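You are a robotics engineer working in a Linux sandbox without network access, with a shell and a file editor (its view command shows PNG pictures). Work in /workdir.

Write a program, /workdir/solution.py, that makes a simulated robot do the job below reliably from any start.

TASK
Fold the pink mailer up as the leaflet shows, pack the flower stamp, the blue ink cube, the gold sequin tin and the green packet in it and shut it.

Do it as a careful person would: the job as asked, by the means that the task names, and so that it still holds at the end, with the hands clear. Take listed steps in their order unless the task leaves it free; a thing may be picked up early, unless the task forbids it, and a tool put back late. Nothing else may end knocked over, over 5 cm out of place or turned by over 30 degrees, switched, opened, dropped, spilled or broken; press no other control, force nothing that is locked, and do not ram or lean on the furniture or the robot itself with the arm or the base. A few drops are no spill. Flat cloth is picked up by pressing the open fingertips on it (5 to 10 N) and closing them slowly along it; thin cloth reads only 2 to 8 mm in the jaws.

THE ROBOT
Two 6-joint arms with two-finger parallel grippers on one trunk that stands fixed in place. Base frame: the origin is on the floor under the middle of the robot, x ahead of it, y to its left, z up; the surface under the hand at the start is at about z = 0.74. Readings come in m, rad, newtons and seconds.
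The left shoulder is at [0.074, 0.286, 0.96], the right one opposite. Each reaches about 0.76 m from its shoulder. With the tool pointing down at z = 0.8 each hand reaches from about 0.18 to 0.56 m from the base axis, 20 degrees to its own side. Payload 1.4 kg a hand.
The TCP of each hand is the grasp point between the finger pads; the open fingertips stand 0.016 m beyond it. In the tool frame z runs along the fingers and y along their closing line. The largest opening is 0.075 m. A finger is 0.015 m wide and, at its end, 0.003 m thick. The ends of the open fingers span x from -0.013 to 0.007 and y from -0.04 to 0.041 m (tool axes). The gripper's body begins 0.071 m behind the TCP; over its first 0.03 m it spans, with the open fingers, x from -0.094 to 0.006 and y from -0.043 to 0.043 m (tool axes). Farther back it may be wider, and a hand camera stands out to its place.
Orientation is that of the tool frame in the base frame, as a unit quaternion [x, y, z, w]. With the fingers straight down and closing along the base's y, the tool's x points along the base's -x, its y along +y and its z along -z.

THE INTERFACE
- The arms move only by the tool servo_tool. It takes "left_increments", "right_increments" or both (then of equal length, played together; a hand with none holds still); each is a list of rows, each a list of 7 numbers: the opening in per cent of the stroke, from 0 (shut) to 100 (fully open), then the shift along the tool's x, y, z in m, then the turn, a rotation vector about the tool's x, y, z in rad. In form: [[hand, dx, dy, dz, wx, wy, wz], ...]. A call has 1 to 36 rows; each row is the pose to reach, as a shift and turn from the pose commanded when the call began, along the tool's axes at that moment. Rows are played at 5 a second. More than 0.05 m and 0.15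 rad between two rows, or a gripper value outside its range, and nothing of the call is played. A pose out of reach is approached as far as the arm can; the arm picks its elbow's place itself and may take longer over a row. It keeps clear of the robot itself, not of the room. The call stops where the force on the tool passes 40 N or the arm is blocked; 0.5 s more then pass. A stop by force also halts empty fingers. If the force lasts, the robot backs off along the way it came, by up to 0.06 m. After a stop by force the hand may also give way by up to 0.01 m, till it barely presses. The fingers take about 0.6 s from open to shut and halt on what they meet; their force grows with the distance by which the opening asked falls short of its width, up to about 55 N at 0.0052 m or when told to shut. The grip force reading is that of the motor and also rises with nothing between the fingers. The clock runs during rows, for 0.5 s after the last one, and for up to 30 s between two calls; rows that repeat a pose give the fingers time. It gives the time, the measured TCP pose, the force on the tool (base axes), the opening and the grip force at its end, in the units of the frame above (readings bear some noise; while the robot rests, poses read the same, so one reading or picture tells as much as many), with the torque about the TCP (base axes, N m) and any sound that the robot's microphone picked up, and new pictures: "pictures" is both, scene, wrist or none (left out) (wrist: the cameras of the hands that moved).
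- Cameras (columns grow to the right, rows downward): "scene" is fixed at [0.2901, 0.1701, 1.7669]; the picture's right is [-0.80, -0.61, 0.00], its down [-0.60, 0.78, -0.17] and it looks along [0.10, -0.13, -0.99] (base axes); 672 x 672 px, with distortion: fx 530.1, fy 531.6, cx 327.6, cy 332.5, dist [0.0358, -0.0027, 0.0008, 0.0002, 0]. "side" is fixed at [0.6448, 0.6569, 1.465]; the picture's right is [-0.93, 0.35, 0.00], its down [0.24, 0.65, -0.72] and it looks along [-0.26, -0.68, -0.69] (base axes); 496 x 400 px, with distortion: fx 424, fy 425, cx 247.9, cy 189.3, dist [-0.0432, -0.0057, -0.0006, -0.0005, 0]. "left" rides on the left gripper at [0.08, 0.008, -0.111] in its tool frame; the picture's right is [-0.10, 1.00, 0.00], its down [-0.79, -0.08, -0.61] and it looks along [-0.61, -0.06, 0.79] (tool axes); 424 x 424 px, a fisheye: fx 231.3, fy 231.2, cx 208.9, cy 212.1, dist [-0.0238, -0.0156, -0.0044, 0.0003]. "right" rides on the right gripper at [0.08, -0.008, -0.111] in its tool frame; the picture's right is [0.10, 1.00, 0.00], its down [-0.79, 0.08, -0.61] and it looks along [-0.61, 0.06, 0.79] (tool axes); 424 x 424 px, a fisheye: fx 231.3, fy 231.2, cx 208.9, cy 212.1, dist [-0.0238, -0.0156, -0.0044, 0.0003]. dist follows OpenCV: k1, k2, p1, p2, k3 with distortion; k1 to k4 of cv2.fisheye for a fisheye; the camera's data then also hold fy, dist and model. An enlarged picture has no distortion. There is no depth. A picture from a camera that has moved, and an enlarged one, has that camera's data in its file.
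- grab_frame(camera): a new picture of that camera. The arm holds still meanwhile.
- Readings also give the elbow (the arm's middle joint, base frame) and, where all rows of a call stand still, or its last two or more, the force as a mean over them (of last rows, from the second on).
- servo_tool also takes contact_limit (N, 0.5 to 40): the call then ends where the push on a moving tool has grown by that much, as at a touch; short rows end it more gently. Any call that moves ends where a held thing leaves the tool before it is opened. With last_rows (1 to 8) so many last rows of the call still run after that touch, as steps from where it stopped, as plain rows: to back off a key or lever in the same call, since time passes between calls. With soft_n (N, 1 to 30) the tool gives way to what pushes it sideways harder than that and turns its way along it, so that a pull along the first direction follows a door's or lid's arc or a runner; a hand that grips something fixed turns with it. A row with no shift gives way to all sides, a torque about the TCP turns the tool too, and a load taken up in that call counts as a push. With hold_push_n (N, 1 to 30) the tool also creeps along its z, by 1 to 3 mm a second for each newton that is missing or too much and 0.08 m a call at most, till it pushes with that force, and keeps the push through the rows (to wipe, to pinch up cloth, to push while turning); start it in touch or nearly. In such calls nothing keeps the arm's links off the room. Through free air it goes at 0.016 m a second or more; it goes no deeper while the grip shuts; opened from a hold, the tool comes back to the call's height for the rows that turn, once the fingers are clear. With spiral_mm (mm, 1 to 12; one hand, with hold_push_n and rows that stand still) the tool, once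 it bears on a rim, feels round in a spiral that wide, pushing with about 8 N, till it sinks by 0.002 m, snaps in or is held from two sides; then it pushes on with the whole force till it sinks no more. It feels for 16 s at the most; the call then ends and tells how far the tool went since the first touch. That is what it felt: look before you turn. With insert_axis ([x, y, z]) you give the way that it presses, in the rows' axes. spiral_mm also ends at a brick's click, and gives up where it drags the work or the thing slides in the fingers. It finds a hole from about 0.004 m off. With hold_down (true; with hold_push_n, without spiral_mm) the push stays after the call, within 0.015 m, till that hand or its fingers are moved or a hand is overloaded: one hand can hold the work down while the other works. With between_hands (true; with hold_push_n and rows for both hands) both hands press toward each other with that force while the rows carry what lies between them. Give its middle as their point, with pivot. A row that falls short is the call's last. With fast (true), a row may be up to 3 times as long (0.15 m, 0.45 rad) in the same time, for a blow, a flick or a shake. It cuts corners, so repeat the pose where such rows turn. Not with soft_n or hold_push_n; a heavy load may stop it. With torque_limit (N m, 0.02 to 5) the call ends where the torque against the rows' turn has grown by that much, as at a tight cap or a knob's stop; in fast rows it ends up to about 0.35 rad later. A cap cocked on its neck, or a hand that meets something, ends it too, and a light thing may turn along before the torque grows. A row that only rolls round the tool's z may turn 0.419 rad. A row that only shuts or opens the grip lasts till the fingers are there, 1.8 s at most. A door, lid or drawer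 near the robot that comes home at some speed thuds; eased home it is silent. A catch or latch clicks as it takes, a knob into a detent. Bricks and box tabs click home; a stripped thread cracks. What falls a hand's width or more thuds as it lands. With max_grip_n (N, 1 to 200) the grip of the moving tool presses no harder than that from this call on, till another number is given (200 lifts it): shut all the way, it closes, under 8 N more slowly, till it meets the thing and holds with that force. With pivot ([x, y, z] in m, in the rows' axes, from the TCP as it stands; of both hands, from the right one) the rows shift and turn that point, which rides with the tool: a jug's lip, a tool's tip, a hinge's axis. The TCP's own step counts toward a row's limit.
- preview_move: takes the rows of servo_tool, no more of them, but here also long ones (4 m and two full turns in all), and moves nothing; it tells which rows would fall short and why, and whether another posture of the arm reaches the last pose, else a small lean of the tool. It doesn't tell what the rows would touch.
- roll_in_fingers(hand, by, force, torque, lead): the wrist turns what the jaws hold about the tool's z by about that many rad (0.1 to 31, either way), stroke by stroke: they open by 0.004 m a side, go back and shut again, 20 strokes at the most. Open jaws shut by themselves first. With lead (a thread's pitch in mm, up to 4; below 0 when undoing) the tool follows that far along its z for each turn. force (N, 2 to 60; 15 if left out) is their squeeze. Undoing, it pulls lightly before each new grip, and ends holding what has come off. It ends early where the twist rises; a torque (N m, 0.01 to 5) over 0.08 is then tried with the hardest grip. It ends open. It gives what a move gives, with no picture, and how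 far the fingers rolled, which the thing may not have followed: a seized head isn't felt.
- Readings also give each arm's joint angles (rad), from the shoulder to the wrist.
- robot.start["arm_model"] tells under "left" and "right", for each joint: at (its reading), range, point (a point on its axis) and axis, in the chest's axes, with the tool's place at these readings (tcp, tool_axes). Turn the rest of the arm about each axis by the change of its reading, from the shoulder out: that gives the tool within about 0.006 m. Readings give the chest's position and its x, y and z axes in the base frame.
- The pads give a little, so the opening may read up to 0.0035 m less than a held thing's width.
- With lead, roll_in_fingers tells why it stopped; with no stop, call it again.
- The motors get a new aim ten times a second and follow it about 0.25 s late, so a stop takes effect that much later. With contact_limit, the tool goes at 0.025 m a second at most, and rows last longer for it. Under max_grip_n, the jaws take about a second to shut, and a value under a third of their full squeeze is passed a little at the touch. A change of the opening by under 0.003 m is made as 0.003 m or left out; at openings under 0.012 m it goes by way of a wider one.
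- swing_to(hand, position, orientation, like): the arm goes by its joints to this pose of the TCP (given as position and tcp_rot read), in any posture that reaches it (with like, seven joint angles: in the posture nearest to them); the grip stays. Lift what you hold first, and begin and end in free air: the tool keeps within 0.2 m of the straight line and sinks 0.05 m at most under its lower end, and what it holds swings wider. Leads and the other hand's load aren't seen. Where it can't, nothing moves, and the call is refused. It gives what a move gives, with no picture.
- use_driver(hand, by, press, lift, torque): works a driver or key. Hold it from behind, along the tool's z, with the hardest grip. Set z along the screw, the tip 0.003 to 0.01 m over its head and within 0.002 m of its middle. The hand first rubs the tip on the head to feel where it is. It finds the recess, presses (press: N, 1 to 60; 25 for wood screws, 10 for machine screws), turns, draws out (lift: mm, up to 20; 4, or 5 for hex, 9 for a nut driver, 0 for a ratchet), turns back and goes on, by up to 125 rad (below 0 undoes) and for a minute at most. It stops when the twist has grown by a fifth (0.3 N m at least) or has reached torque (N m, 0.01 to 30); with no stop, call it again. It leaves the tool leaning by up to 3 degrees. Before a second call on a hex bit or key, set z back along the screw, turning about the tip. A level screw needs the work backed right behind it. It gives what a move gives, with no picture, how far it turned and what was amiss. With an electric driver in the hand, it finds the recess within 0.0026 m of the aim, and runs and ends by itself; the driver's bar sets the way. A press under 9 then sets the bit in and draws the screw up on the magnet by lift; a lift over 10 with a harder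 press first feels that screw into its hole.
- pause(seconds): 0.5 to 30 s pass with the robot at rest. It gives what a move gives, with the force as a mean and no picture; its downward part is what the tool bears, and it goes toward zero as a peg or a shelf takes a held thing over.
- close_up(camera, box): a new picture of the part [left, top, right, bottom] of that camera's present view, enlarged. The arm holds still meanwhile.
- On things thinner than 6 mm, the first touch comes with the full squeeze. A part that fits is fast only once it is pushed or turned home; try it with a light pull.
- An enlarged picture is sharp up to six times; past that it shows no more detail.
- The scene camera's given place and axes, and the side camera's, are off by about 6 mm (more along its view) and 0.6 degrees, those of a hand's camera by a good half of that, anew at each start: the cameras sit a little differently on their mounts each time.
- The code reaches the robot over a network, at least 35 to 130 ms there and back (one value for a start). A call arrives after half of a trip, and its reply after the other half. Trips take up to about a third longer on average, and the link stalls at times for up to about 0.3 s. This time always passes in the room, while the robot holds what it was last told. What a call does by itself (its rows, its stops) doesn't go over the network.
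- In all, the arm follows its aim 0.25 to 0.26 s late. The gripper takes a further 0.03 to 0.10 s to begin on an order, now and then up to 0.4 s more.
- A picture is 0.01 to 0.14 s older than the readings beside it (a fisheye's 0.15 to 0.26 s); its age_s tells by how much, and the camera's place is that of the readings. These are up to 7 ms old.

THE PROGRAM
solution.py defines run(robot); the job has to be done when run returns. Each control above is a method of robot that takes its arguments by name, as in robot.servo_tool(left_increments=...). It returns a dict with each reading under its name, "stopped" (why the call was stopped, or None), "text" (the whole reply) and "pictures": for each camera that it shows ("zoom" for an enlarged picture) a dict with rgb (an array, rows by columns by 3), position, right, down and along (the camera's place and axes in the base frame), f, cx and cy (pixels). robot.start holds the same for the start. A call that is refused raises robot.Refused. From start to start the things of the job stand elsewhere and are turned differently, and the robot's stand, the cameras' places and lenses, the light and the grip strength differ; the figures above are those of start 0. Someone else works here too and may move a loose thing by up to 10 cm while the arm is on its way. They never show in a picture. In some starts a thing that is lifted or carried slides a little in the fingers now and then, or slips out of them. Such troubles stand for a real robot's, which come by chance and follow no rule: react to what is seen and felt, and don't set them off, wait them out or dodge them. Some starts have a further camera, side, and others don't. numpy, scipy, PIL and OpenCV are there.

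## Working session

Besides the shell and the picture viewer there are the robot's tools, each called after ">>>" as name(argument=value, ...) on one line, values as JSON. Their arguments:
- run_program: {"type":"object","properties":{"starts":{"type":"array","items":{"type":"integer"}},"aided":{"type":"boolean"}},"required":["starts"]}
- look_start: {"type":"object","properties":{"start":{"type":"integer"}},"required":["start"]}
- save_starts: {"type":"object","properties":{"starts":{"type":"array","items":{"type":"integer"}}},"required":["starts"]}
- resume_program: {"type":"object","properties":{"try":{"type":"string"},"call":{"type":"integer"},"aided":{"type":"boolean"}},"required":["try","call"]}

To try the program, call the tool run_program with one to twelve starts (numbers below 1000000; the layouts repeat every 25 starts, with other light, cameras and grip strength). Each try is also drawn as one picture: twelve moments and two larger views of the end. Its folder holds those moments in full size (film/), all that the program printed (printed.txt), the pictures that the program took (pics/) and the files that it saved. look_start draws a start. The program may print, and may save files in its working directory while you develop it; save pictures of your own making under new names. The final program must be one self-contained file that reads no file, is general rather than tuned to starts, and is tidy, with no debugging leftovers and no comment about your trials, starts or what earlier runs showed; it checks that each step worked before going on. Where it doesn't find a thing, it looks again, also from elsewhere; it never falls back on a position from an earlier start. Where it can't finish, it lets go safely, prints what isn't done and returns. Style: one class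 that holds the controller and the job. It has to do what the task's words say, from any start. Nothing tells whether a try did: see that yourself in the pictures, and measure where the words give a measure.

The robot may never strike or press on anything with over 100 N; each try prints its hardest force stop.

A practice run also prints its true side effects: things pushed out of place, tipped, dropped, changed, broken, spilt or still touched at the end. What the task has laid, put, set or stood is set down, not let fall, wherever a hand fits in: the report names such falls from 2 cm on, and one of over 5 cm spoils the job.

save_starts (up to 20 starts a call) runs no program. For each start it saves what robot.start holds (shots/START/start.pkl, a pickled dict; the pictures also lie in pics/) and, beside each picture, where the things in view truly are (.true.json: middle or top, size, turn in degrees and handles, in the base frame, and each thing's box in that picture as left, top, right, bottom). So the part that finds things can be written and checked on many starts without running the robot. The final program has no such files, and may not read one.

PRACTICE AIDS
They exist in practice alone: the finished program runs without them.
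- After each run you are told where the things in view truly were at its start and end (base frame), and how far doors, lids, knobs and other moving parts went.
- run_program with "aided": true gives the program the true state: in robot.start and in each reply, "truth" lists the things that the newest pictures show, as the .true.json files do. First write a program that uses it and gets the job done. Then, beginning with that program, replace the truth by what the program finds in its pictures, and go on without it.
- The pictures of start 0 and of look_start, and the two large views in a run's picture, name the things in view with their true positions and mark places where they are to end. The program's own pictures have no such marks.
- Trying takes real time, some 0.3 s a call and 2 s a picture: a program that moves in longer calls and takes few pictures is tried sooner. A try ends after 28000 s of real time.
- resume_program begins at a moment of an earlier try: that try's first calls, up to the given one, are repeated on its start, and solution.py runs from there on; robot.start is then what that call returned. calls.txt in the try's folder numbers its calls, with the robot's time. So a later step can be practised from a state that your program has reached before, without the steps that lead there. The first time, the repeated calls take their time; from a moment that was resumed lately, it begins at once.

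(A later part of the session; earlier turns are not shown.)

View /workdir/v/all0.png

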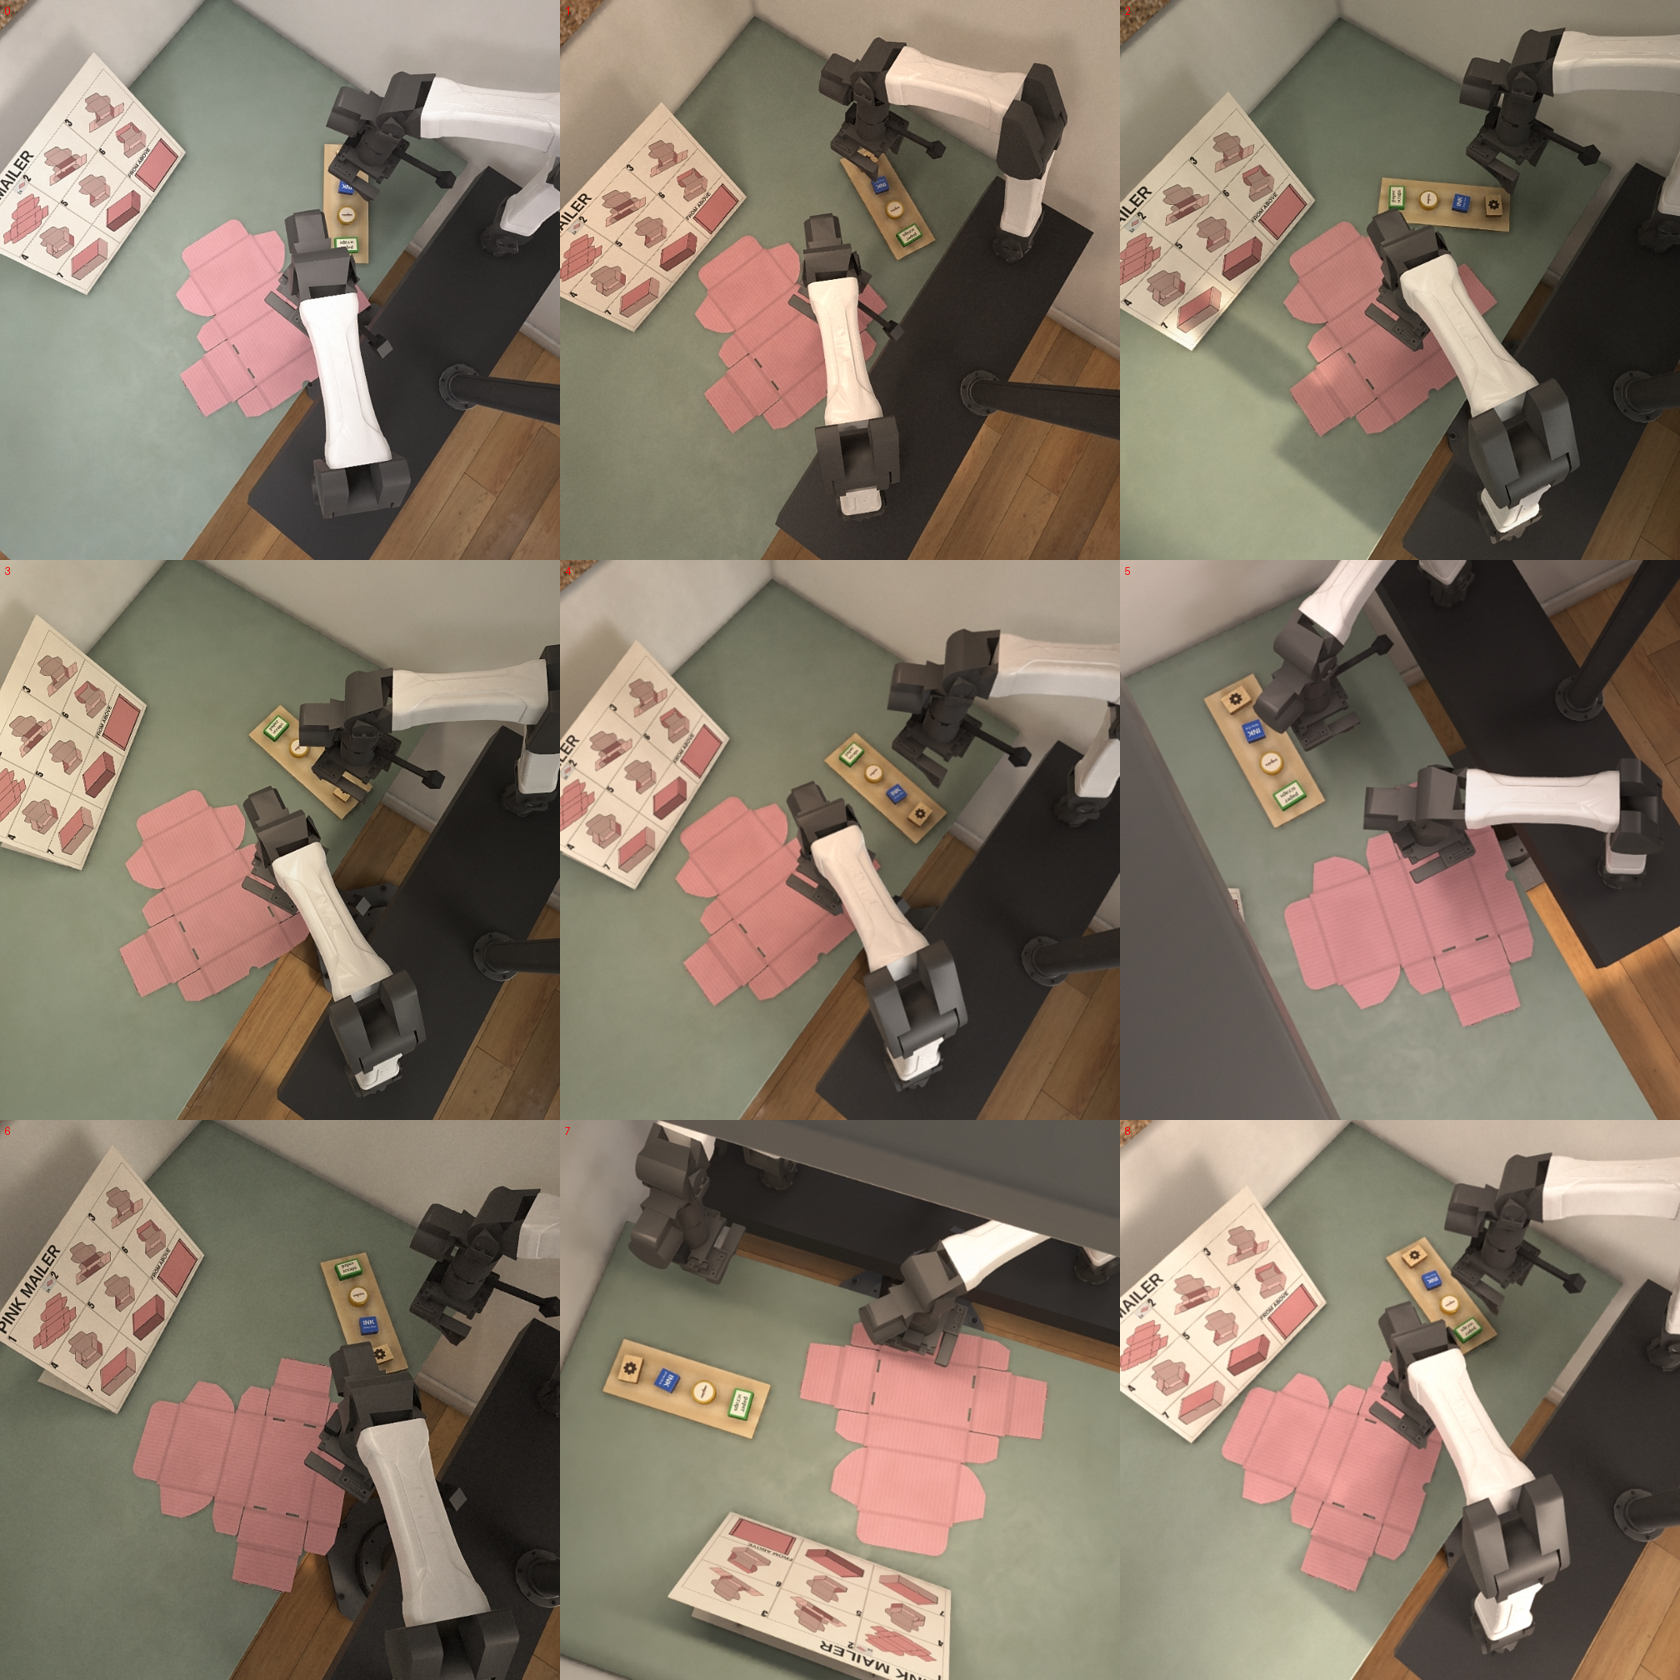

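View /workdir/v/all1.png

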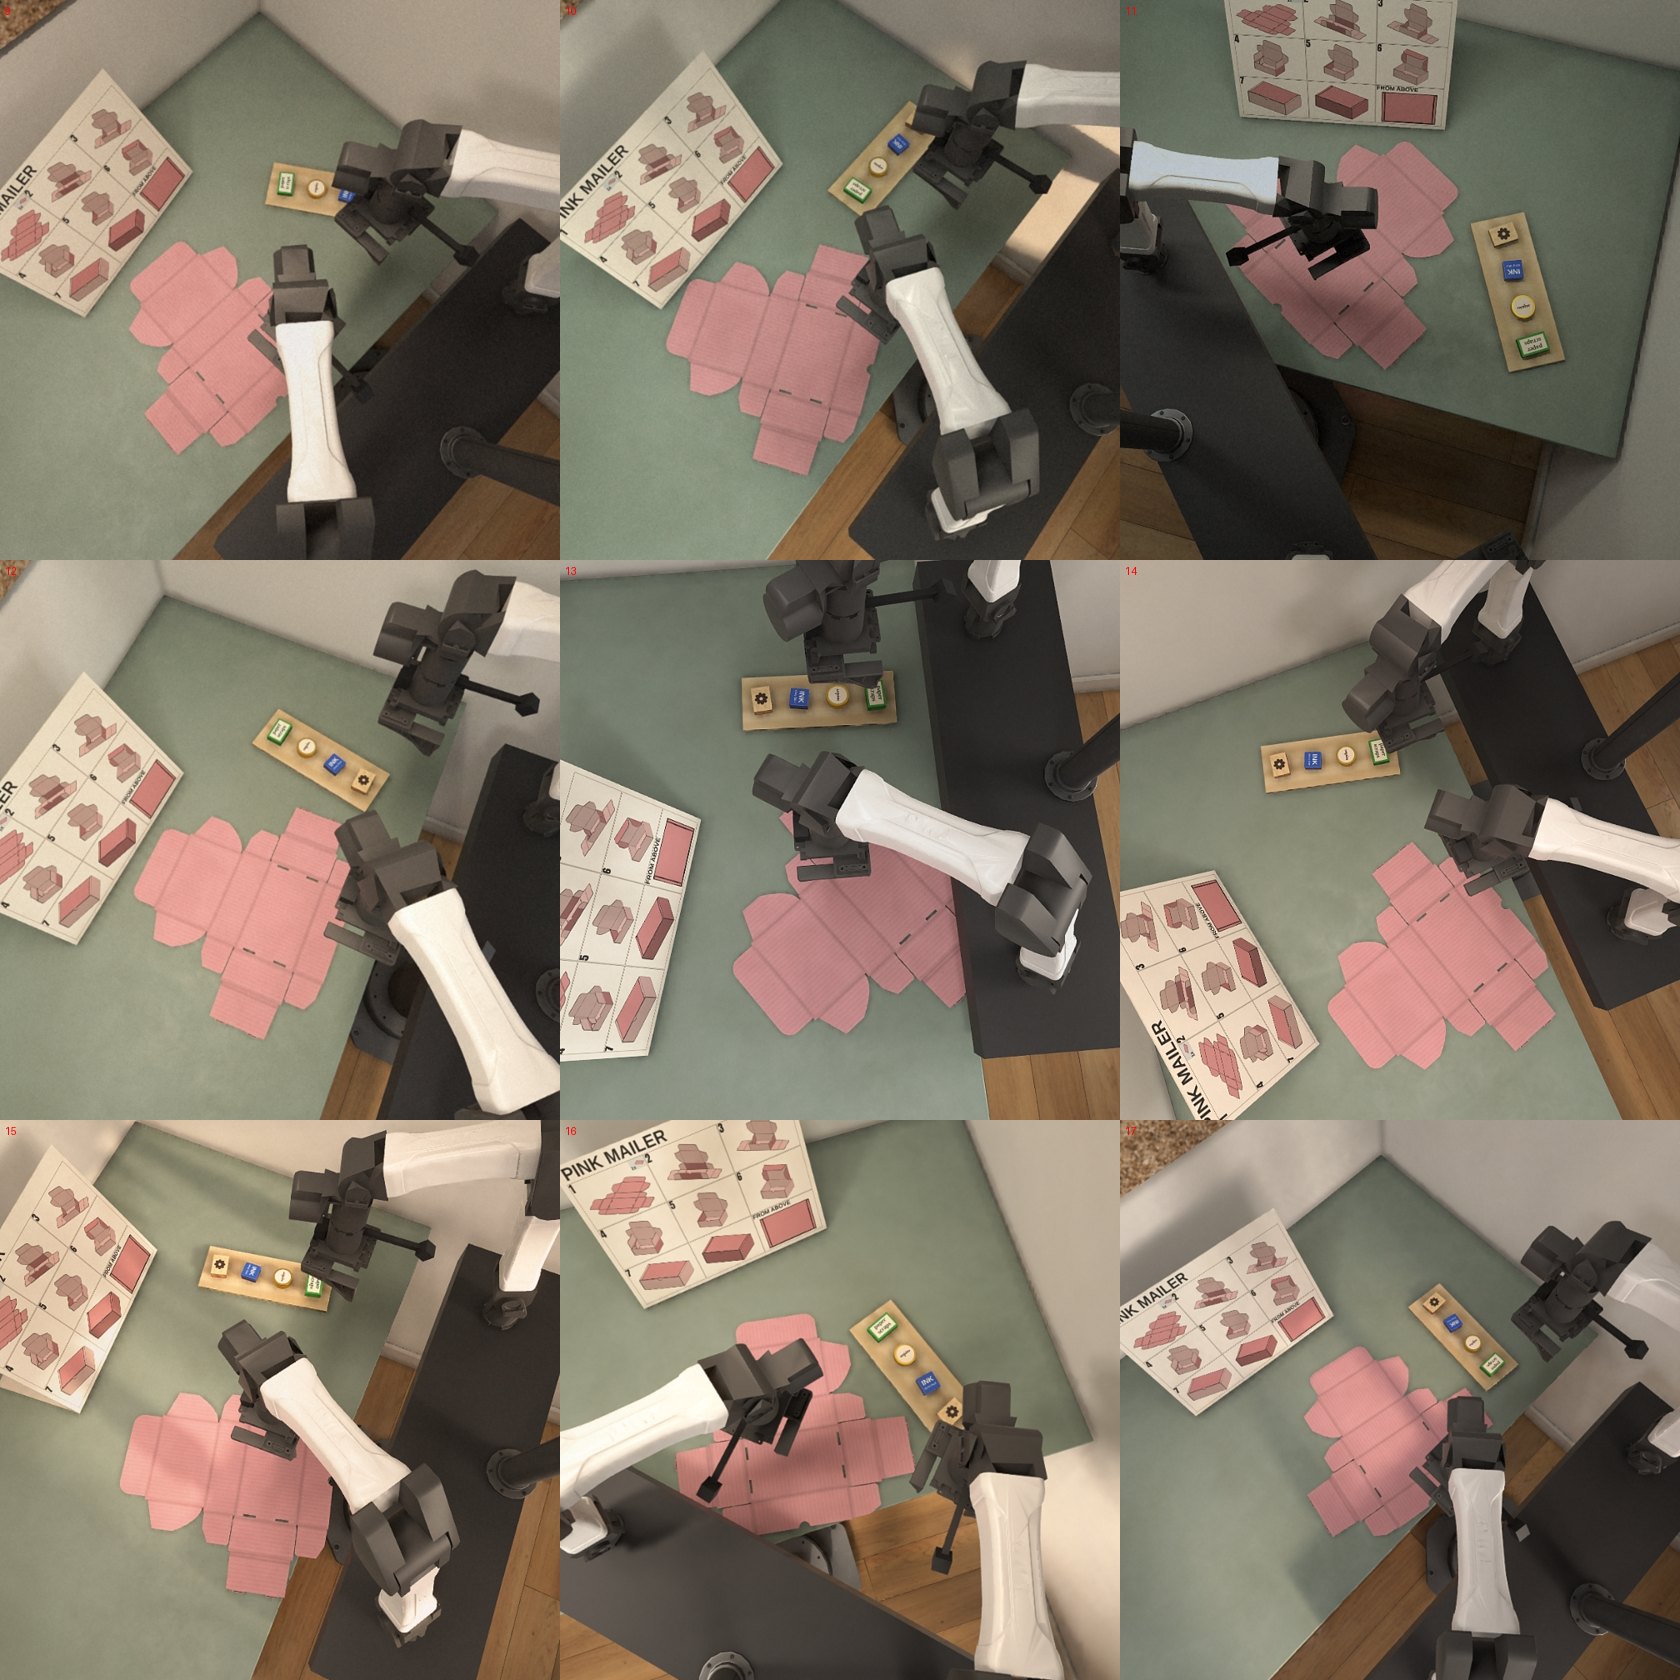

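View /workdir/v/all2.png

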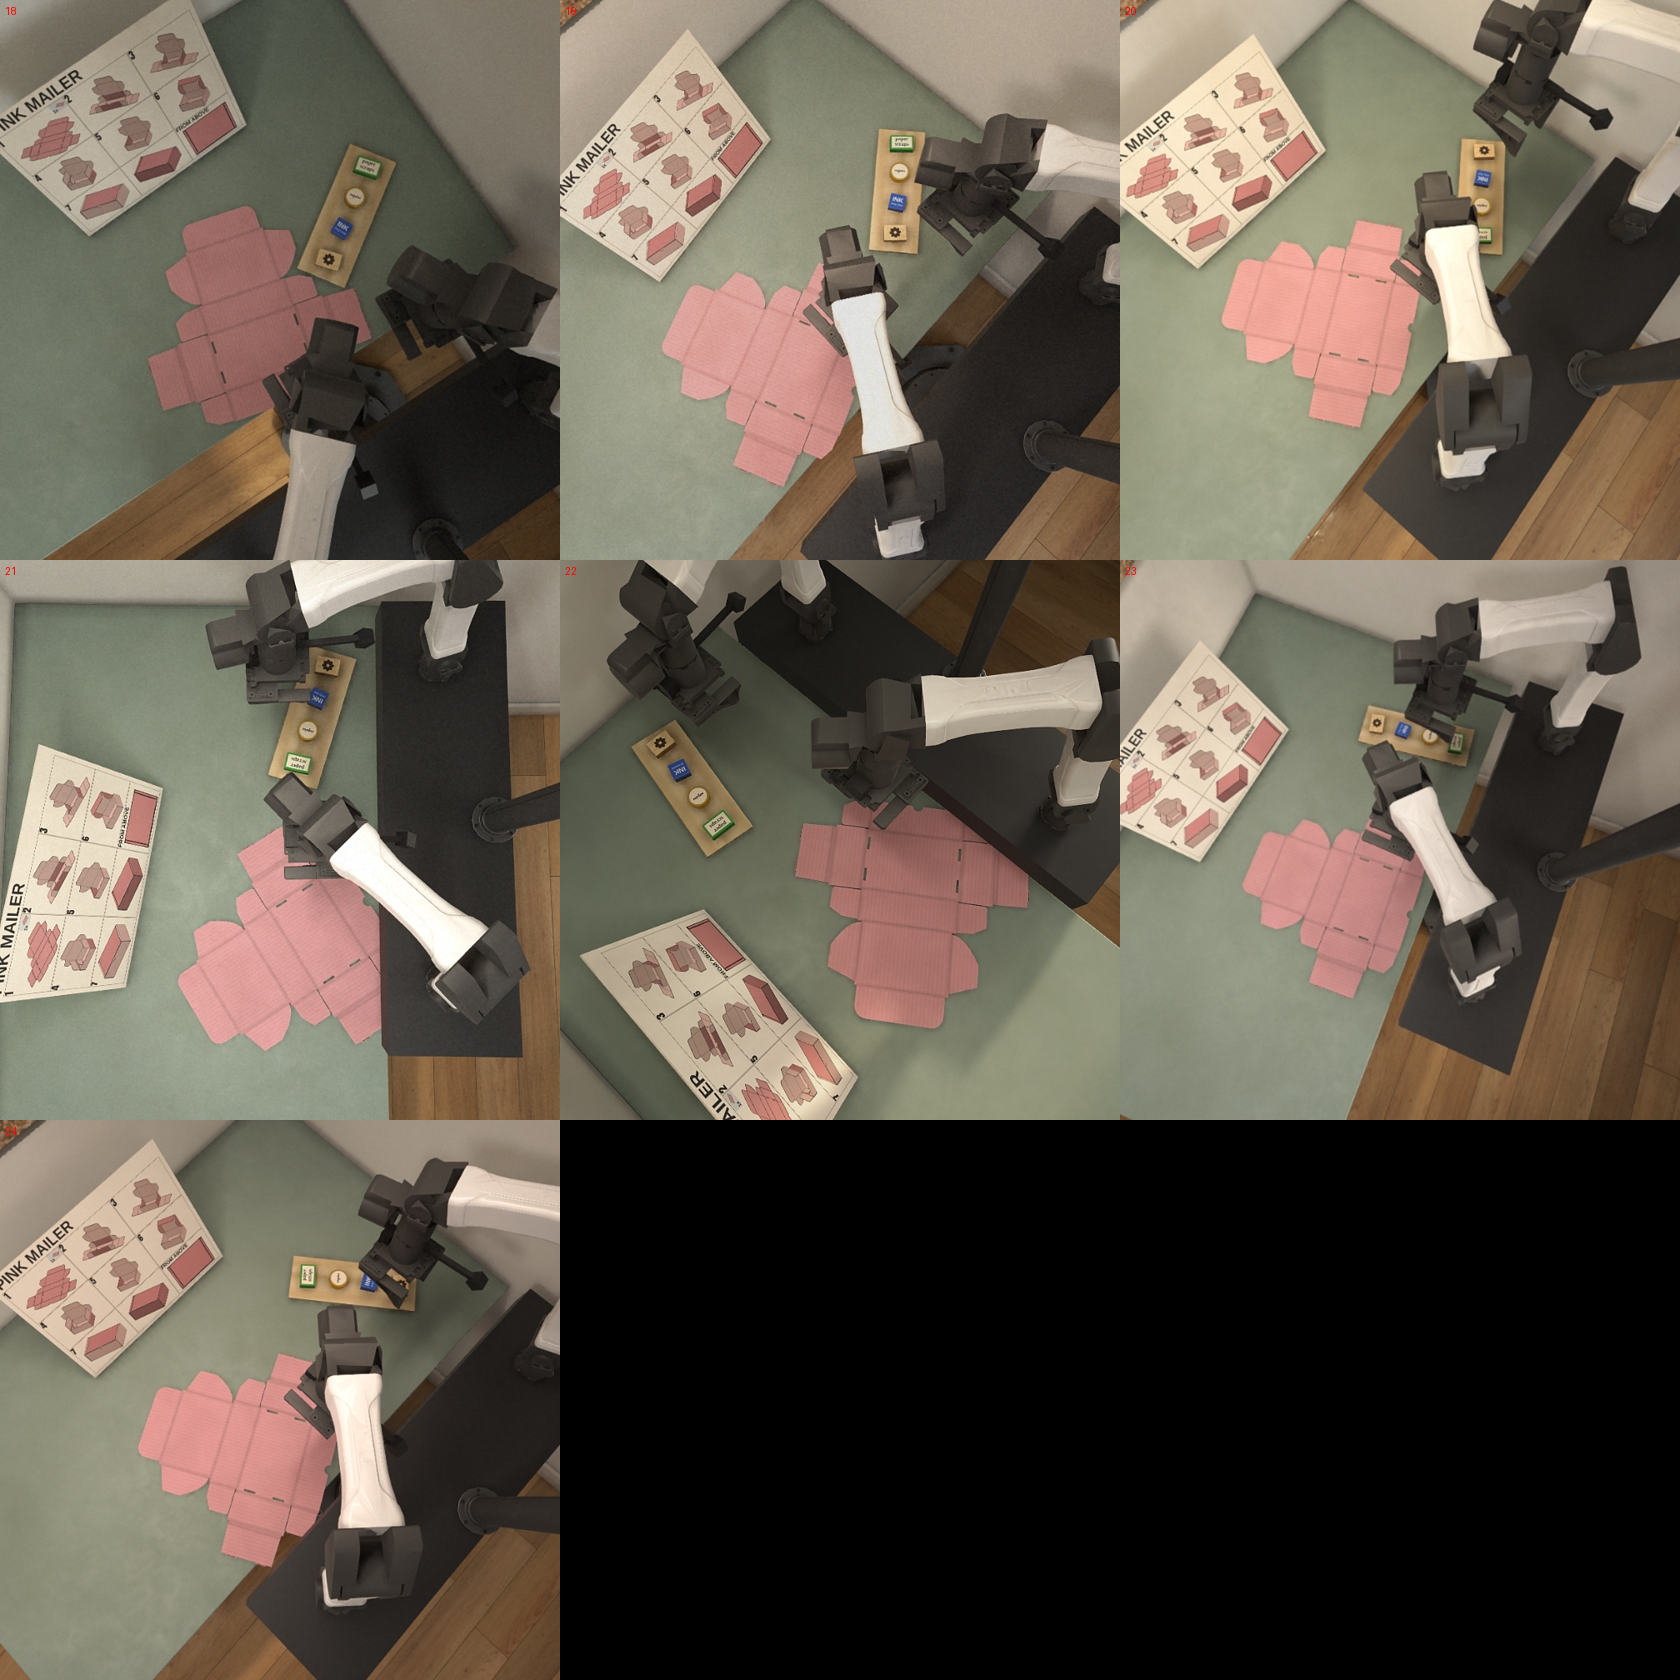

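```bash
cd /workdir; cat > solution.py <<'E'
import numpy as np, json
def run(robot):
    r=robot.close_up(camera='scene', box=[0,0,330,250])
    print(r['text'])
    r=robot.close_up(camera='scene', box=[10,50,130,170])
    r=robot.close_up(camera='scene', box=[100,10,220,130])
    r=robot.close_up(camera='scene', box=[200,0,320,120])
    r=robot.close_up(camera='scene', box=[60,110,180,230])
    r=robot.close_up(camera='scene', box=[150,70,320,240])
    print({k:(v if k!='rgb' else v.shape) for k,v in r['pictures']['zoom'].items()})
    print(r.keys())
    for t in r.get('truth',[]): print(t)
E
```

```text
(no output)
```

>>> run_program(starts=[16], aided=true)

```text
start 16: the program ran to its end; ended at 1 s after 6 calls; force stops 0; side effects: none; picture: runs/003_start16/film.png
truly, at the start (base frame, m): pink mailer middle [0.311, 0.08, 0.741], turned -53.0 degrees; flower stamp middle [0.539, -0.148, 0.757], turned -19.0 degrees; pink mailer inside top [0.314, 0.082, 0.743], turned -53.0 degrees; blue ink cube middle [0.57, -0.082, 0.757], turned -33.0 degrees; gold sequin tin middle [0.602, -0.015, 0.757], turned -25.0 degrees; green packet middle [0.633, 0.051, 0.757], turned -21.0 degrees; pink mailer back wall middle [0.385, 0.135, 0.741], turned to -0.0 degrees (shut 90.0, open 0.0); pink mailer left outer wall middle [0.233, 0.184, 0.741], turned to 0.0 degrees (shut 90.0, open 0.0); pink mailer left back ear middle [0.311, 0.232, 0.741], turned to 0.0 degrees (shut 90.0, open 0.0); pink mailer right front ear middle [0.311, -0.073, 0.741], turned to -0.0 degrees (shut 90.0, open 0.0); pink mailer right inner wall middle [0.43, -0.08, 0.741], turned to 0.0 degrees (shut 90.0, open 0.0); pink mailer left wall top middle [0.212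, 0.211, 0.741], turned to 0.0 degrees (shut 90.0, open 0.0); pink mailer right wall top middle [0.409, -0.052, 0.741], turned to 0.0 degrees (shut 90.0, open 0.0); pink mailer front wall middle [0.236, 0.024, 0.741], turned to 0.0 degrees (shut 90.0, open 0.0); pink mailer left front ear middle [0.164, 0.122, 0.741], turned to -0.0 degrees (shut 90.0, open 0.0); pink mailer right outer wall middle [0.389, -0.024, 0.741], turned to 0.0 degrees (shut 90.0, open 0.0)
truly, at the end (base frame, m): pink mailer middle [0.311, 0.08, 0.741], turned -53.0 degrees; flower stamp middle [0.539, -0.148, 0.757], turned -19.0 degrees; pink mailer inside top [0.314, 0.082, 0.743], turned -53.0 degrees; blue ink cube middle [0.57, -0.082, 0.757], turned -33.0 degrees; gold sequin tin middle [0.602, -0.015, 0.757], turned -25.0 degrees; green packet middle [0.633, 0.051, 0.757], turned -21.0 degrees; pink mailer back wall middle [0.385, 0.135, 0.741], turned to -0.0 degrees (shut 90.0, open 0.0); pink mailer left outer wall middle [0.233, 0.184, 0.741], turned to 0.0 degrees (shut 90.0, open 0.0); pink mailer left back ear middle [0.311, 0.232, 0.741], turned to 0.0 degrees (shut 90.0, open 0.0); pink mailer right front ear middle [0.311, -0.073, 0.741], turned to -0.0 degrees (shut 90.0, open 0.0); pink mailer right inner wall middle [0.43, -0.08, 0.741], turned to 0.0 degrees (shut 90.0, open 0.0); pink mailer left wall top middle [0.212, 0.211, 0.741], turned to 0.0 degrees (shut 90.0, open 0.0); pink mailer right wall top middle [0.409, -0.052, 0.741], turned to 0.0 degrees (shut 90.0, open 0.0); pink mailer front wall middle [0.236, 0.024, 0.741], turned to 0.0 degrees (shut 90.0, open 0.0); pink mailer left front ear middle [0.164, 0.122, 0.741], turned to -0.0 degrees (shut 90.0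, open 0.0); pink mailer right outer wall middle [0.389, -0.024, 0.741], turned to 0.0 degrees (shut 90.0, open 0.0)
truly, parts that move: pink mailer back wall turns from 90 (shut) to 0 (open) degrees: -0 at the start, -0 to -0 on the way, -0 at the end; pink mailer left outer wall turns from 90 (shut) to 0 (open) degrees: 0 at the start, 0 to 0 on the way, 0 at the end; pink mailer left back ear turns from 90 (shut) to 0 (open) degrees: 0 at the start, 0 to 0 on the way, 0 at the end; pink mailer right front ear turns from 90 (shut) to 0 (open) degrees: -0 at the start, -0 to -0 on the way, -0 at the end; pink mailer right inner wall turns from 90 (shut) to 0 (open) degrees: 0 at the start, 0 to 0 on the way, 0 at the end; pink mailer left wall top turns from 90 (shut) to 0 (open) degrees: 0 at the start, 0 to 0 on the way, 0 at the end; pink mailer right wall top turns from 90 (shut) to 0 (open) degrees: 0 at the start, 0 to 0 on the way, 0 at the end; pink mailer front wall turns from 90 (shut) to 0 (open) degrees: 0 at the start, 0 to 0 on the way, 0 at the end
14, 0.082, 0.743], 'size': [0.152, 0.096], 'yaw': -53.0}
{'name': 'blue ink cube', 'centre': [0.57, -0.082, 0.757], 'size': [0.036, 0.036, 0.017], 'yaw': -33.0, 'tilt': 0, 'foot_top_z': [0.749, 0.766]}
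{'name': 'gold sequin tin', 'centre': [0.602, -0.015, 0.757], 'size': [0.046, 0.046, 0.017], 'yaw': -25.0, 'tilt': 0, 'foot_top_z': [0.749, 0.766]}
{'name': 'green packet', 'centre': [0.633, 0.051, 0.757], 'size': [0.054, 0.036, 0.016], 'yaw': -21.0, 'tilt': 0, 'foot_top_z': [0.749, 0.765]}
{'name': 'pink mailer back wall', 'centre': [0.385, 0.135, 0.741], 'moves': 'turns', 'axis': [0.6, -0.8, 0.0], 'pivot': [0.36, 0.116, 0.741], 'now': -0.0, 'shut_open': [90.0, 0.0]}
{'name': 'pink mailer left outer wall', 'centre': [0.233, 0.184, 0.741], 'moves': 'turns', 'axis': [0.8, 0.6, 0.0], 'pivot': [0.252, 0.158, 0.741], 'now': 0.0, 'shut_open': [90.0, 0.0]}
{'name': 'pink mailer left back ear', 'centre': [0.311, 0.232, 0.741], 'handles': [[0.294, 0.248, 0.741]], 'moves': 'turns', 'axis': [0.8, 0.6, 0.0], 'pivot': [0.329, 0.212, 0.741], 'now': 0.0, 'shut_open': [90.0, 0.0]}
{'name': 'pink mailer right front ear', 'centre': [0.311, -0.073, 0.741], 'handles': [[0.327, -0.089, 0.741]], 'moves': 'turns', 'axis': [-0.8, -0.6, 0.0], 'pivot': [0.292, -0.053, 0.741], 'now': -0.0, 'shut_open': [90.0, 0.0]}
{'name': 'pink mailer right inner wall', 'centre': [0.43, -0.08, 0.741], 'handles': [[0.444, -0.098, 0.741]], 'moves': 'turns', 'axis': [-0.8, -0.6, 0.0], 'pivot': [0.411, -0.055, 0.741], 'now': 0.0, 'shut_open': [90.0, 0.0]}
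{'name': 'pink mailer left wall top', 'centre': [0.212, 0.211, 0.741], 'moves': 'turns', 'axis': [0.8, 0.6, 0.0], 'pivot': [0.214, 0.209, 0.741], 'now': 0.0, 'shut_open': [90.0, 0.0]}
{'name': 'pink mailer right wall top', 'centre': [0.409, -0.052, 0.741], 'moves': 'turns', 'axis': [-0.8, -0.6, 0.0], 'pivot': [0.407, -0.05, 0.741], 'now': 0.0, 'shut_open': [90.0, 0.0]}
{'name': 'pink mailer front wall', 'centre': [0.236, 0.024, 0.741], 'moves': 'turns', 'axis': [-0.6, 0.8, 0.0], 'pivot': [0.261, 0.043, 0.741], 'now': 0.0, 'shut_open': [90.0, 0.0]}
{'name': 'pink mailer left front ear', 'centre': [0.164, 0.122, 0.741], 'handles': [[0.154, 0.142, 0.741]], 'moves': 'turns', 'axis': [0.8, 0.6, 0.0], 'pivot': [0.179, 0.099, 0.741], 'now': -0.0, 'shut_open': [90.0, 0.0]}
{'name': 'pink mailer right outer wall', 'centre': [0.389, -0.024, 0.741], 'moves': 'turns', 'axis': [-0.8, -0.6, 0.0], 'pivot': [0.37, 0.001, 0.741], 'now': 0.0, 'shut_open': [90.0, 0.0]}
```

```bash
cd /workdir; ls -R runs | head -50; cat runs/003_start16/printed.txt | head -30; cat runs/003_start16/calls.txt; python3 -c "
from PIL import Image
import glob
fs=sorted(glob.glob('runs/003_start16/pics/*zoom*.png'))
print([(f,Image.open(f).size) for f in fs])
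W=Image.new('RGB',(1800,1200))
for i,f in enumerate(fs): W.paste(Image.open(f).resize((600,600)),(i%3*600,i//3*600))
W.save('v/a.png')
"
```

```text
runs:
003_start16

runs/003_start16:
calls.txt
film
film.png
pics
printed.txt
solution.py

runs/003_start16/film:
00_0s.png
01_0s.png
02_0s.png
03_0s.png
04_0s.png
05_0s.png
06_1s.png
07_1s.png
08_1s.png
09_1s.png
10_1s.png
11_1s.png

runs/003_start16/pics:
000_left.json
000_left.png
000_right.json
000_right.png
000_scene.json
000_scene.png
000_side.json
000_side.png
001_zoom.json
001_zoom.png
002_zoom.json
002_zoom.png
003_zoom.json
003_zoom.png
004_zoom.json
004_zoom.png
005_zoom.json
005_zoom.png
006_zoom.json
006_zoom.png
2.06 times; it has an f, cx and cy of its own
{'position': array([ 0.2775, -0.0157,  1.743 ]), 'right': array([ 0.4579, -0.889 ,  0.    ]), 'down': array([-0.8716, -0.4489, -0.197 ]), 'along': array([ 0.1751,  0.0902, -0.9804]), 'f': 2424.6, 'cx': 702.1, 'cy': 1034.8, 'age_s': 0.099, 'rgb': (672, 672, 3)}
dict_keys(['stopped', 'text', '3.97 times; it has an f, cx and cy of its own', 'truth', 'pictures'])
{'name': 'pink mailer', 'centre': [0.311, 0.08, 0.741], 'size': [0.196, 0.123, 0.003], 'yaw': -53.0, 'tilt': 0, 'foot_top_z': [0.74, 0.743]}
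{'name': 'flower stamp', 'centre': [0.539, -0.148, 0.757], 'size': [0.05, 0.036, 0.017], 'yaw': -19.0, 'tilt': 0, 'foot_top_z': [0.749, 0.766]}
{'name': 'pink mailer inside', 'top': [0.314, 0.082, 0.743], 'size': [0.152, 0.096], 'yaw': -53.0}
{'name': 'blue ink cube', 'centre': [0.57, -0.082, 0.757], 'size': [0.036, 0.036, 0.017], 'yaw': -33.0, 'tilt': 0, 'foot_top_z': [0.749, 0.766]}
{'name': 'gold sequin tin', 'centre': [0.602, -0.015, 0.757], 'size': [0.046, 0.046, 0.017], 'yaw': -25.0, 'tilt': 0, 'foot_top_z': [0.749, 0.766]}
{'name': 'green packet', 'centre': [0.633, 0.051, 0.757], 'size': [0.054, 0.036, 0.016], 'yaw': -21.0, 'tilt': 0, 'foot_top_z': [0.749, 0.765]}
{'name': 'pink mailer back wall', 'centre': [0.385, 0.135, 0.741], 'moves': 'turns', 'axis': [0.6, -0.8, 0.0], 'pivot': [0.36, 0.116, 0.741], 'now': -0.0, 'shut_open': [90.0, 0.0]}
{'name': 'pink mailer left outer wall', 'centre': [0.233, 0.184, 0.741], 'moves': 'turns', 'axis': [0.8, 0.6, 0.0], 'pivot': [0.252, 0.158, 0.741], 'now': 0.0, 'shut_open': [90.0, 0.0]}
{'name': 'pink mailer left back ear', 'centre': [0.311, 0.232, 0.741], 'handles': [[0.294, 0.248, 0.741]], 'moves': 'turns', 'axis': [0.8, 0.6, 0.0], 'pivot': [0.329, 0.212, 0.741], 'now': 0.0, 'shut_open': [90.0, 0.0]}
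{'name': 'pink mailer right front ear', 'centre': [0.311, -0.073, 0.741], 'handles': [[0.327, -0.089, 0.741]], 'moves': 'turns', 'axis': [-0.8, -0.6, 0.0], 'pivot': [0.292, -0.053, 0.741], 'now': -0.0, 'shut_open': [90.0, 0.0]}
{'name': 'pink mailer right inner wall', 'centre': [0.43, -0.08, 0.741], 'handles': [[0.444, -0.098, 0.741]], 'moves': 'turns', 'axis': [-0.8, -0.6, 0.0], 'pivot': [0.411, -0.055, 0.741], 'now': 0.0, 'shut_open': [90.0, 0.0]}
{'name': 'pink mailer left wall top', 'centre': [0.212, 0.211, 0.741], 'moves': 'turns', 'axis': [0.8, 0.6, 0.0], 'pivot': [0.214, 0.209, 0.741], 'now': 0.0, 'shut_open': [90.0, 0.0]}
{'name': 'pink mailer right wall top', 'centre': [0.409, -0.052, 0.741], 'moves': 'turns', 'axis': [-0.8, -0.6, 0.0], 'pivot': [0.407, -0.05, 0.741], 'now': 0.0, 'shut_open': [90.0, 0.0]}
{'name': 'pink mailer front wall', 'centre': [0.236, 0.024, 0.741], 'moves': 'turns', 'axis': [-0.6, 0.8, 0.0], 'pivot': [0.261, 0.043, 0.741], 'now': 0.0, 'shut_open': [90.0, 0.0]}
{'name': 'pink mailer left front ear', 'centre': [0.164, 0.122, 0.741], 'handles': [[0.154, 0.142, 0.741]], 'moves': 'turns', 'axis': [0.8, 0.6, 0.0], 'pivot': [0.179, 0.099, 0.741], 'now': -0.0, 'shut_open': [90.0, 0.0]}
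{'name': 'pink mailer right outer wall', 'centre': [0.389, -0.024, 0.741], 'moves': 'turns', 'axis': [-0.8, -0.6, 0.0], 'pivot': [0.37, 0.001, 0.741], 'now': 0.0, 'shut_open': [90.0, 0.0]}
1 0.1 s close_up
2 0.2 s close_up
3 0.3 s close_up
4 0.4 s close_up
5 0.6 s close_up
6 0.7 s close_up
[('runs/003_start16/pics/001_zoom.png', (672, 672)), ('runs/003_start16/pics/002_zoom.png', (672, 672)), ('runs/003_start16/pics/003_zoom.png', (672, 672)), ('runs/003_start16/pics/004_zoom.png', (672, 672)), ('runs/003_start16/pics/005_zoom.png', (672, 672)), ('runs/003_start16/pics/006_zoom.png', (672, 672))]
```

View /workdir/v/a.png

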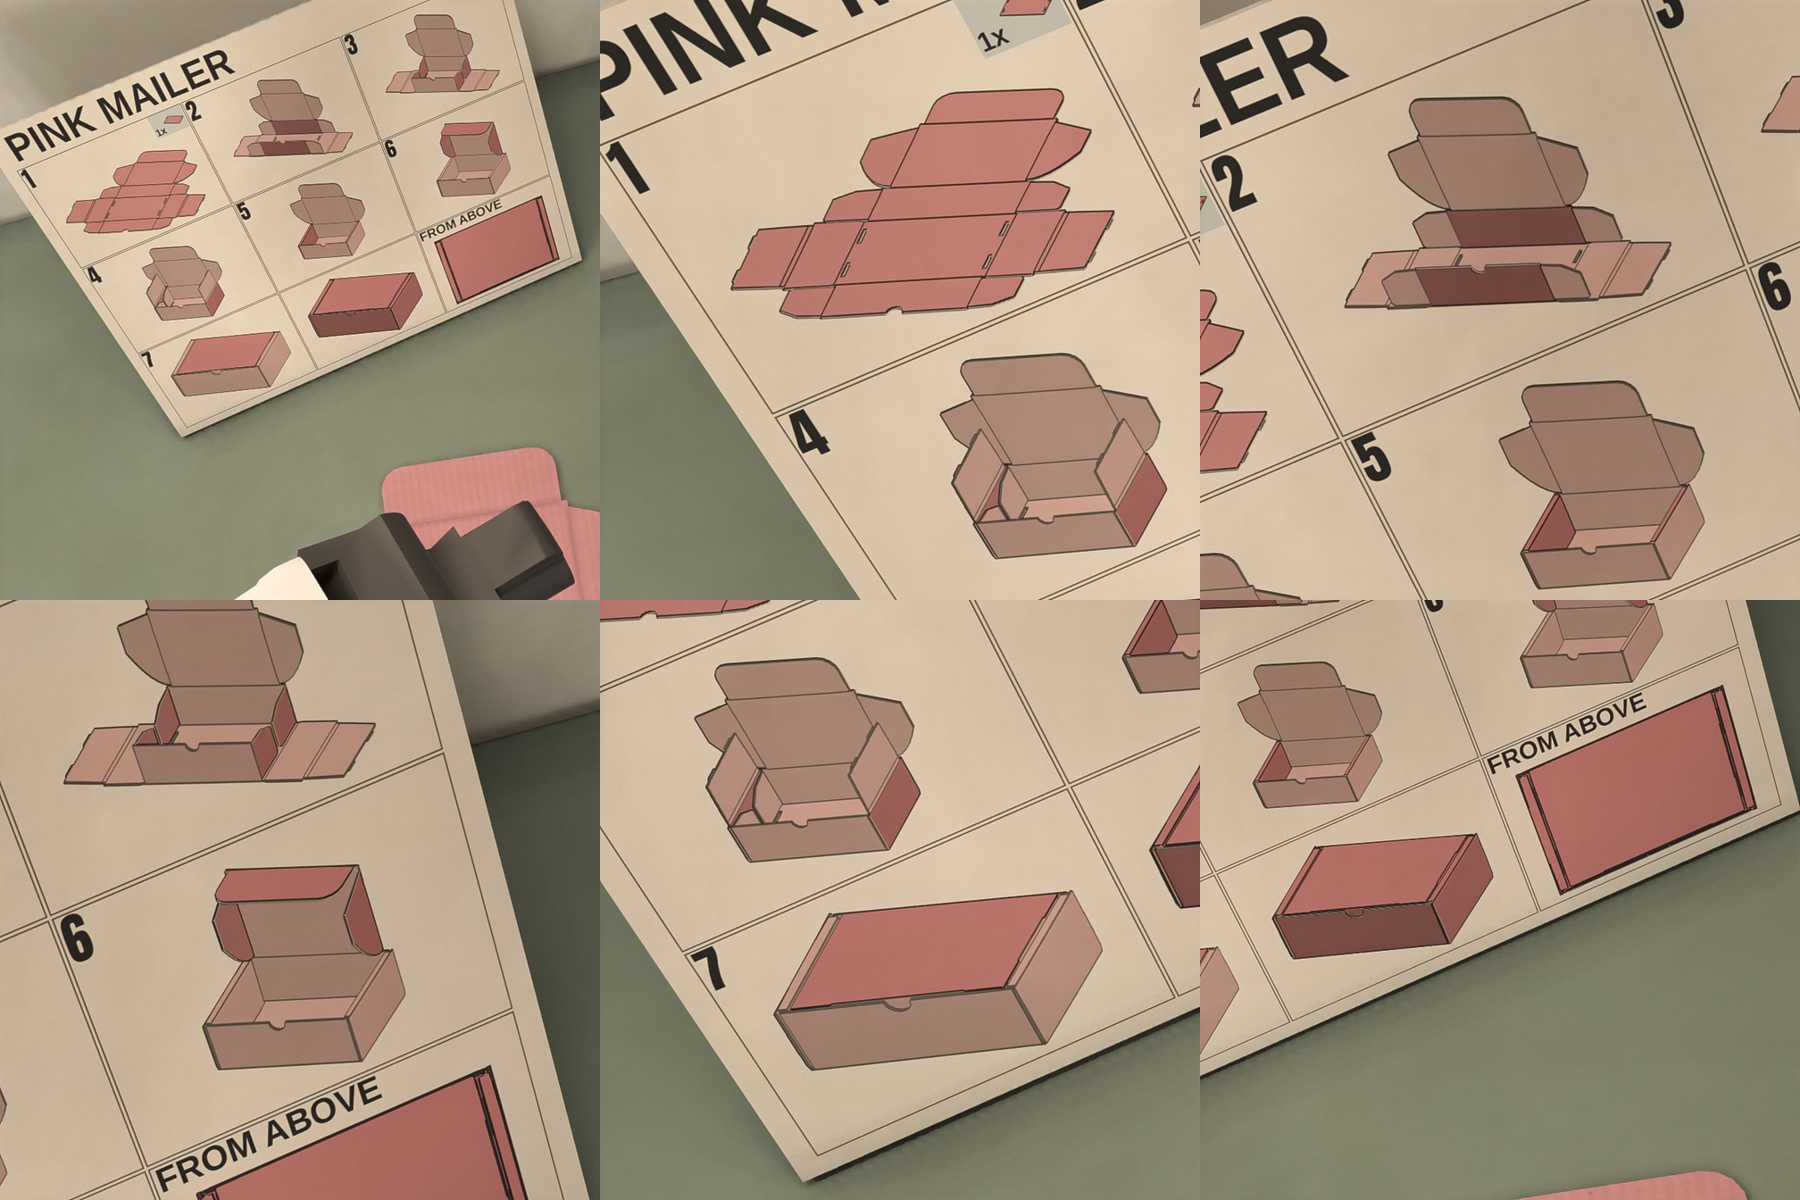

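```bash
cd /workdir; cat > /tmp/g.py <<'E'
import json,numpy as np,collections
acc=collections.defaultdict(list)
for s in range(25):
    t={}
    for c in ['scene','side','left','right']:
        for k in json.load(open(f'shots/{s}/pics/000_{c}.true.json'))['things']: t[k['name']]=k
    m=t['pink mailer']; h=np.radians(m['yaw']+90); c=np.array(m['centre'])
    R=np.array([[np.cos(h),-np.sin(h),0],[np.sin(h),np.cos(h),0],[0,0,1]])
    for n,k in t.items():
        if 'pivot' in k:
            acc[n].append(np.r_[(np.array(k['pivot'])-c)@R,(np.array(k['centre'])-c)@R,np.array(k['axis'])@R/1000,k['shut_open'][0]/1000,k['shut_open'][1]/1000])
    print(s,'heading',m['yaw']+90,c, [n for n in t if 'mailer' not in n and n not in('flower stamp','blue ink cube','gold sequin tin','green packet','swap goods board')])
np.set_printoptions(precision=1,suppress=True,linewidth=200)
for n in sorted(acc): print(f'{n:35s}',len(acc[n]),np.mean(acc[n],0)*1000)
E
python3 /tmp/g.py; pip list 2>/dev/null | head -40; which gcc g++ cc
```

```text
0 heading -19.0 [0.308 0.145 0.741] []
1 heading -17.0 [0.326 0.139 0.741] []
2 heading -19.0 [0.369 0.15  0.741] []
3 heading -27.0 [0.431 0.226 0.741] []
4 heading -13.0 [0.417 0.217 0.741] []
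5 heading -9.0 [0.323 0.194 0.741] []
6 heading 22.0 [0.415 0.061 0.741] []
7 heading 8.0 [0.342 0.081 0.741] []
8 heading 17.0 [0.396 0.203 0.741] []
9 heading -2.0 [0.374 0.173 0.741] []
10 heading 23.0 [0.414 0.229 0.741] []
11 heading 14.0 [0.331 0.162 0.741] []
12 heading 1.0 [0.445 0.045 0.741] []
13 heading 37.0 [0.276 0.149 0.741] []
14 heading 17.0 [0.345 0.228 0.741] []
15 heading 16.0 [0.353 0.152 0.741] []
16 heading 37.0 [0.311 0.08  0.741] []
17 heading -10.0 [0.418 0.045 0.741] []
18 heading -14.0 [0.406 0.087 0.741] []
19 heading 21.0 [0.386 0.206 0.741] []
20 heading 27.0 [0.394 0.186 0.741] []
21 heading 32.0 [0.281 0.224 0.741] []
22 heading 34.0 [0.279 0.158 0.741] []
23 heading 3.0 [0.345 0.214 0.741] []
24 heading 28.0 [0.32  0.188 0.741] []
pink mailer back wall               24 [61.6  0.   0.  93.2  0.   0.   0.  -1.   0.  90.   0. ]
pink mailer front wall              25 [-61.4  -0.1   0.  -92.8  -0.2   0.   -0.    1.    0.   90.    0. ]
pink mailer left back ear           1 [ 93.8  94.6   0.   91.5 121.4   0.    1.   -0.    0.   90.    0. ]
pink mailer left front ear          20 [-93.9  94.6   0.  -92.  122.1   0.    1.    0.    0.   90.    0. ]
pink mailer left inner wall         2 [ -0.5 168.1   0.   -0.6 198.9   0.    1.   -0.    0.   90.    0. ]
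pink mailer left outer wall         20 [ -0.2  98.2   0.   -0.2 130.    0.    1.    0.    0.   90.    0. ]
pink mailer left wall top           9 [ -0.3 161.4   0.   -0.2 164.9   0.    1.   -0.    0.   90.    0. ]
pink mailer lid                     5 [124.7  -0.6   0.  184.3  -0.8   0.   -0.   -1.    0.   90.    0. ]
pink mailer right back ear          22 [  93.9  -94.8    0.    91.8 -122.3    0.    -1.    -0.     0.    90.     0. ]
pink mailer right front ear         25 [ -93.6  -94.9    0.   -91.6 -122.4    0.    -1.    -0.     0.    90.     0. ]
pink mailer right inner wall        25 [   0.3 -168.1    0.     0.1 -199.2    0.    -1.    -0.     0.    90.     0. ]
pink mailer right lid wing          6 [ 182.5  -87.4    0.   184.9 -111.2    0.    -1.     0.     0.    90.     0. ]
pink mailer right outer wall        25 [   0.1  -98.3    0.     0.1 -130.     0.    -1.    -0.     0.    90.     0. ]
pink mailer right wall top          24 [   0.3 -161.3    0.     0.1 -164.9    0.    -1.    -0.     0.    90.     0. ]which: no gcc in (/usr/local/sbin:/usr/local/bin:/usr/sbin:/usr/bin:/sbin:/bin)
which: no g++ in (/usr/local/sbin:/usr/local/bin:/usr/sbin:/usr/bin:/sbin:/bin)
which: no cc in (/usr/local/sbin:/usr/local/bin:/usr/sbin:/usr/bin:/sbin:/bin)
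```

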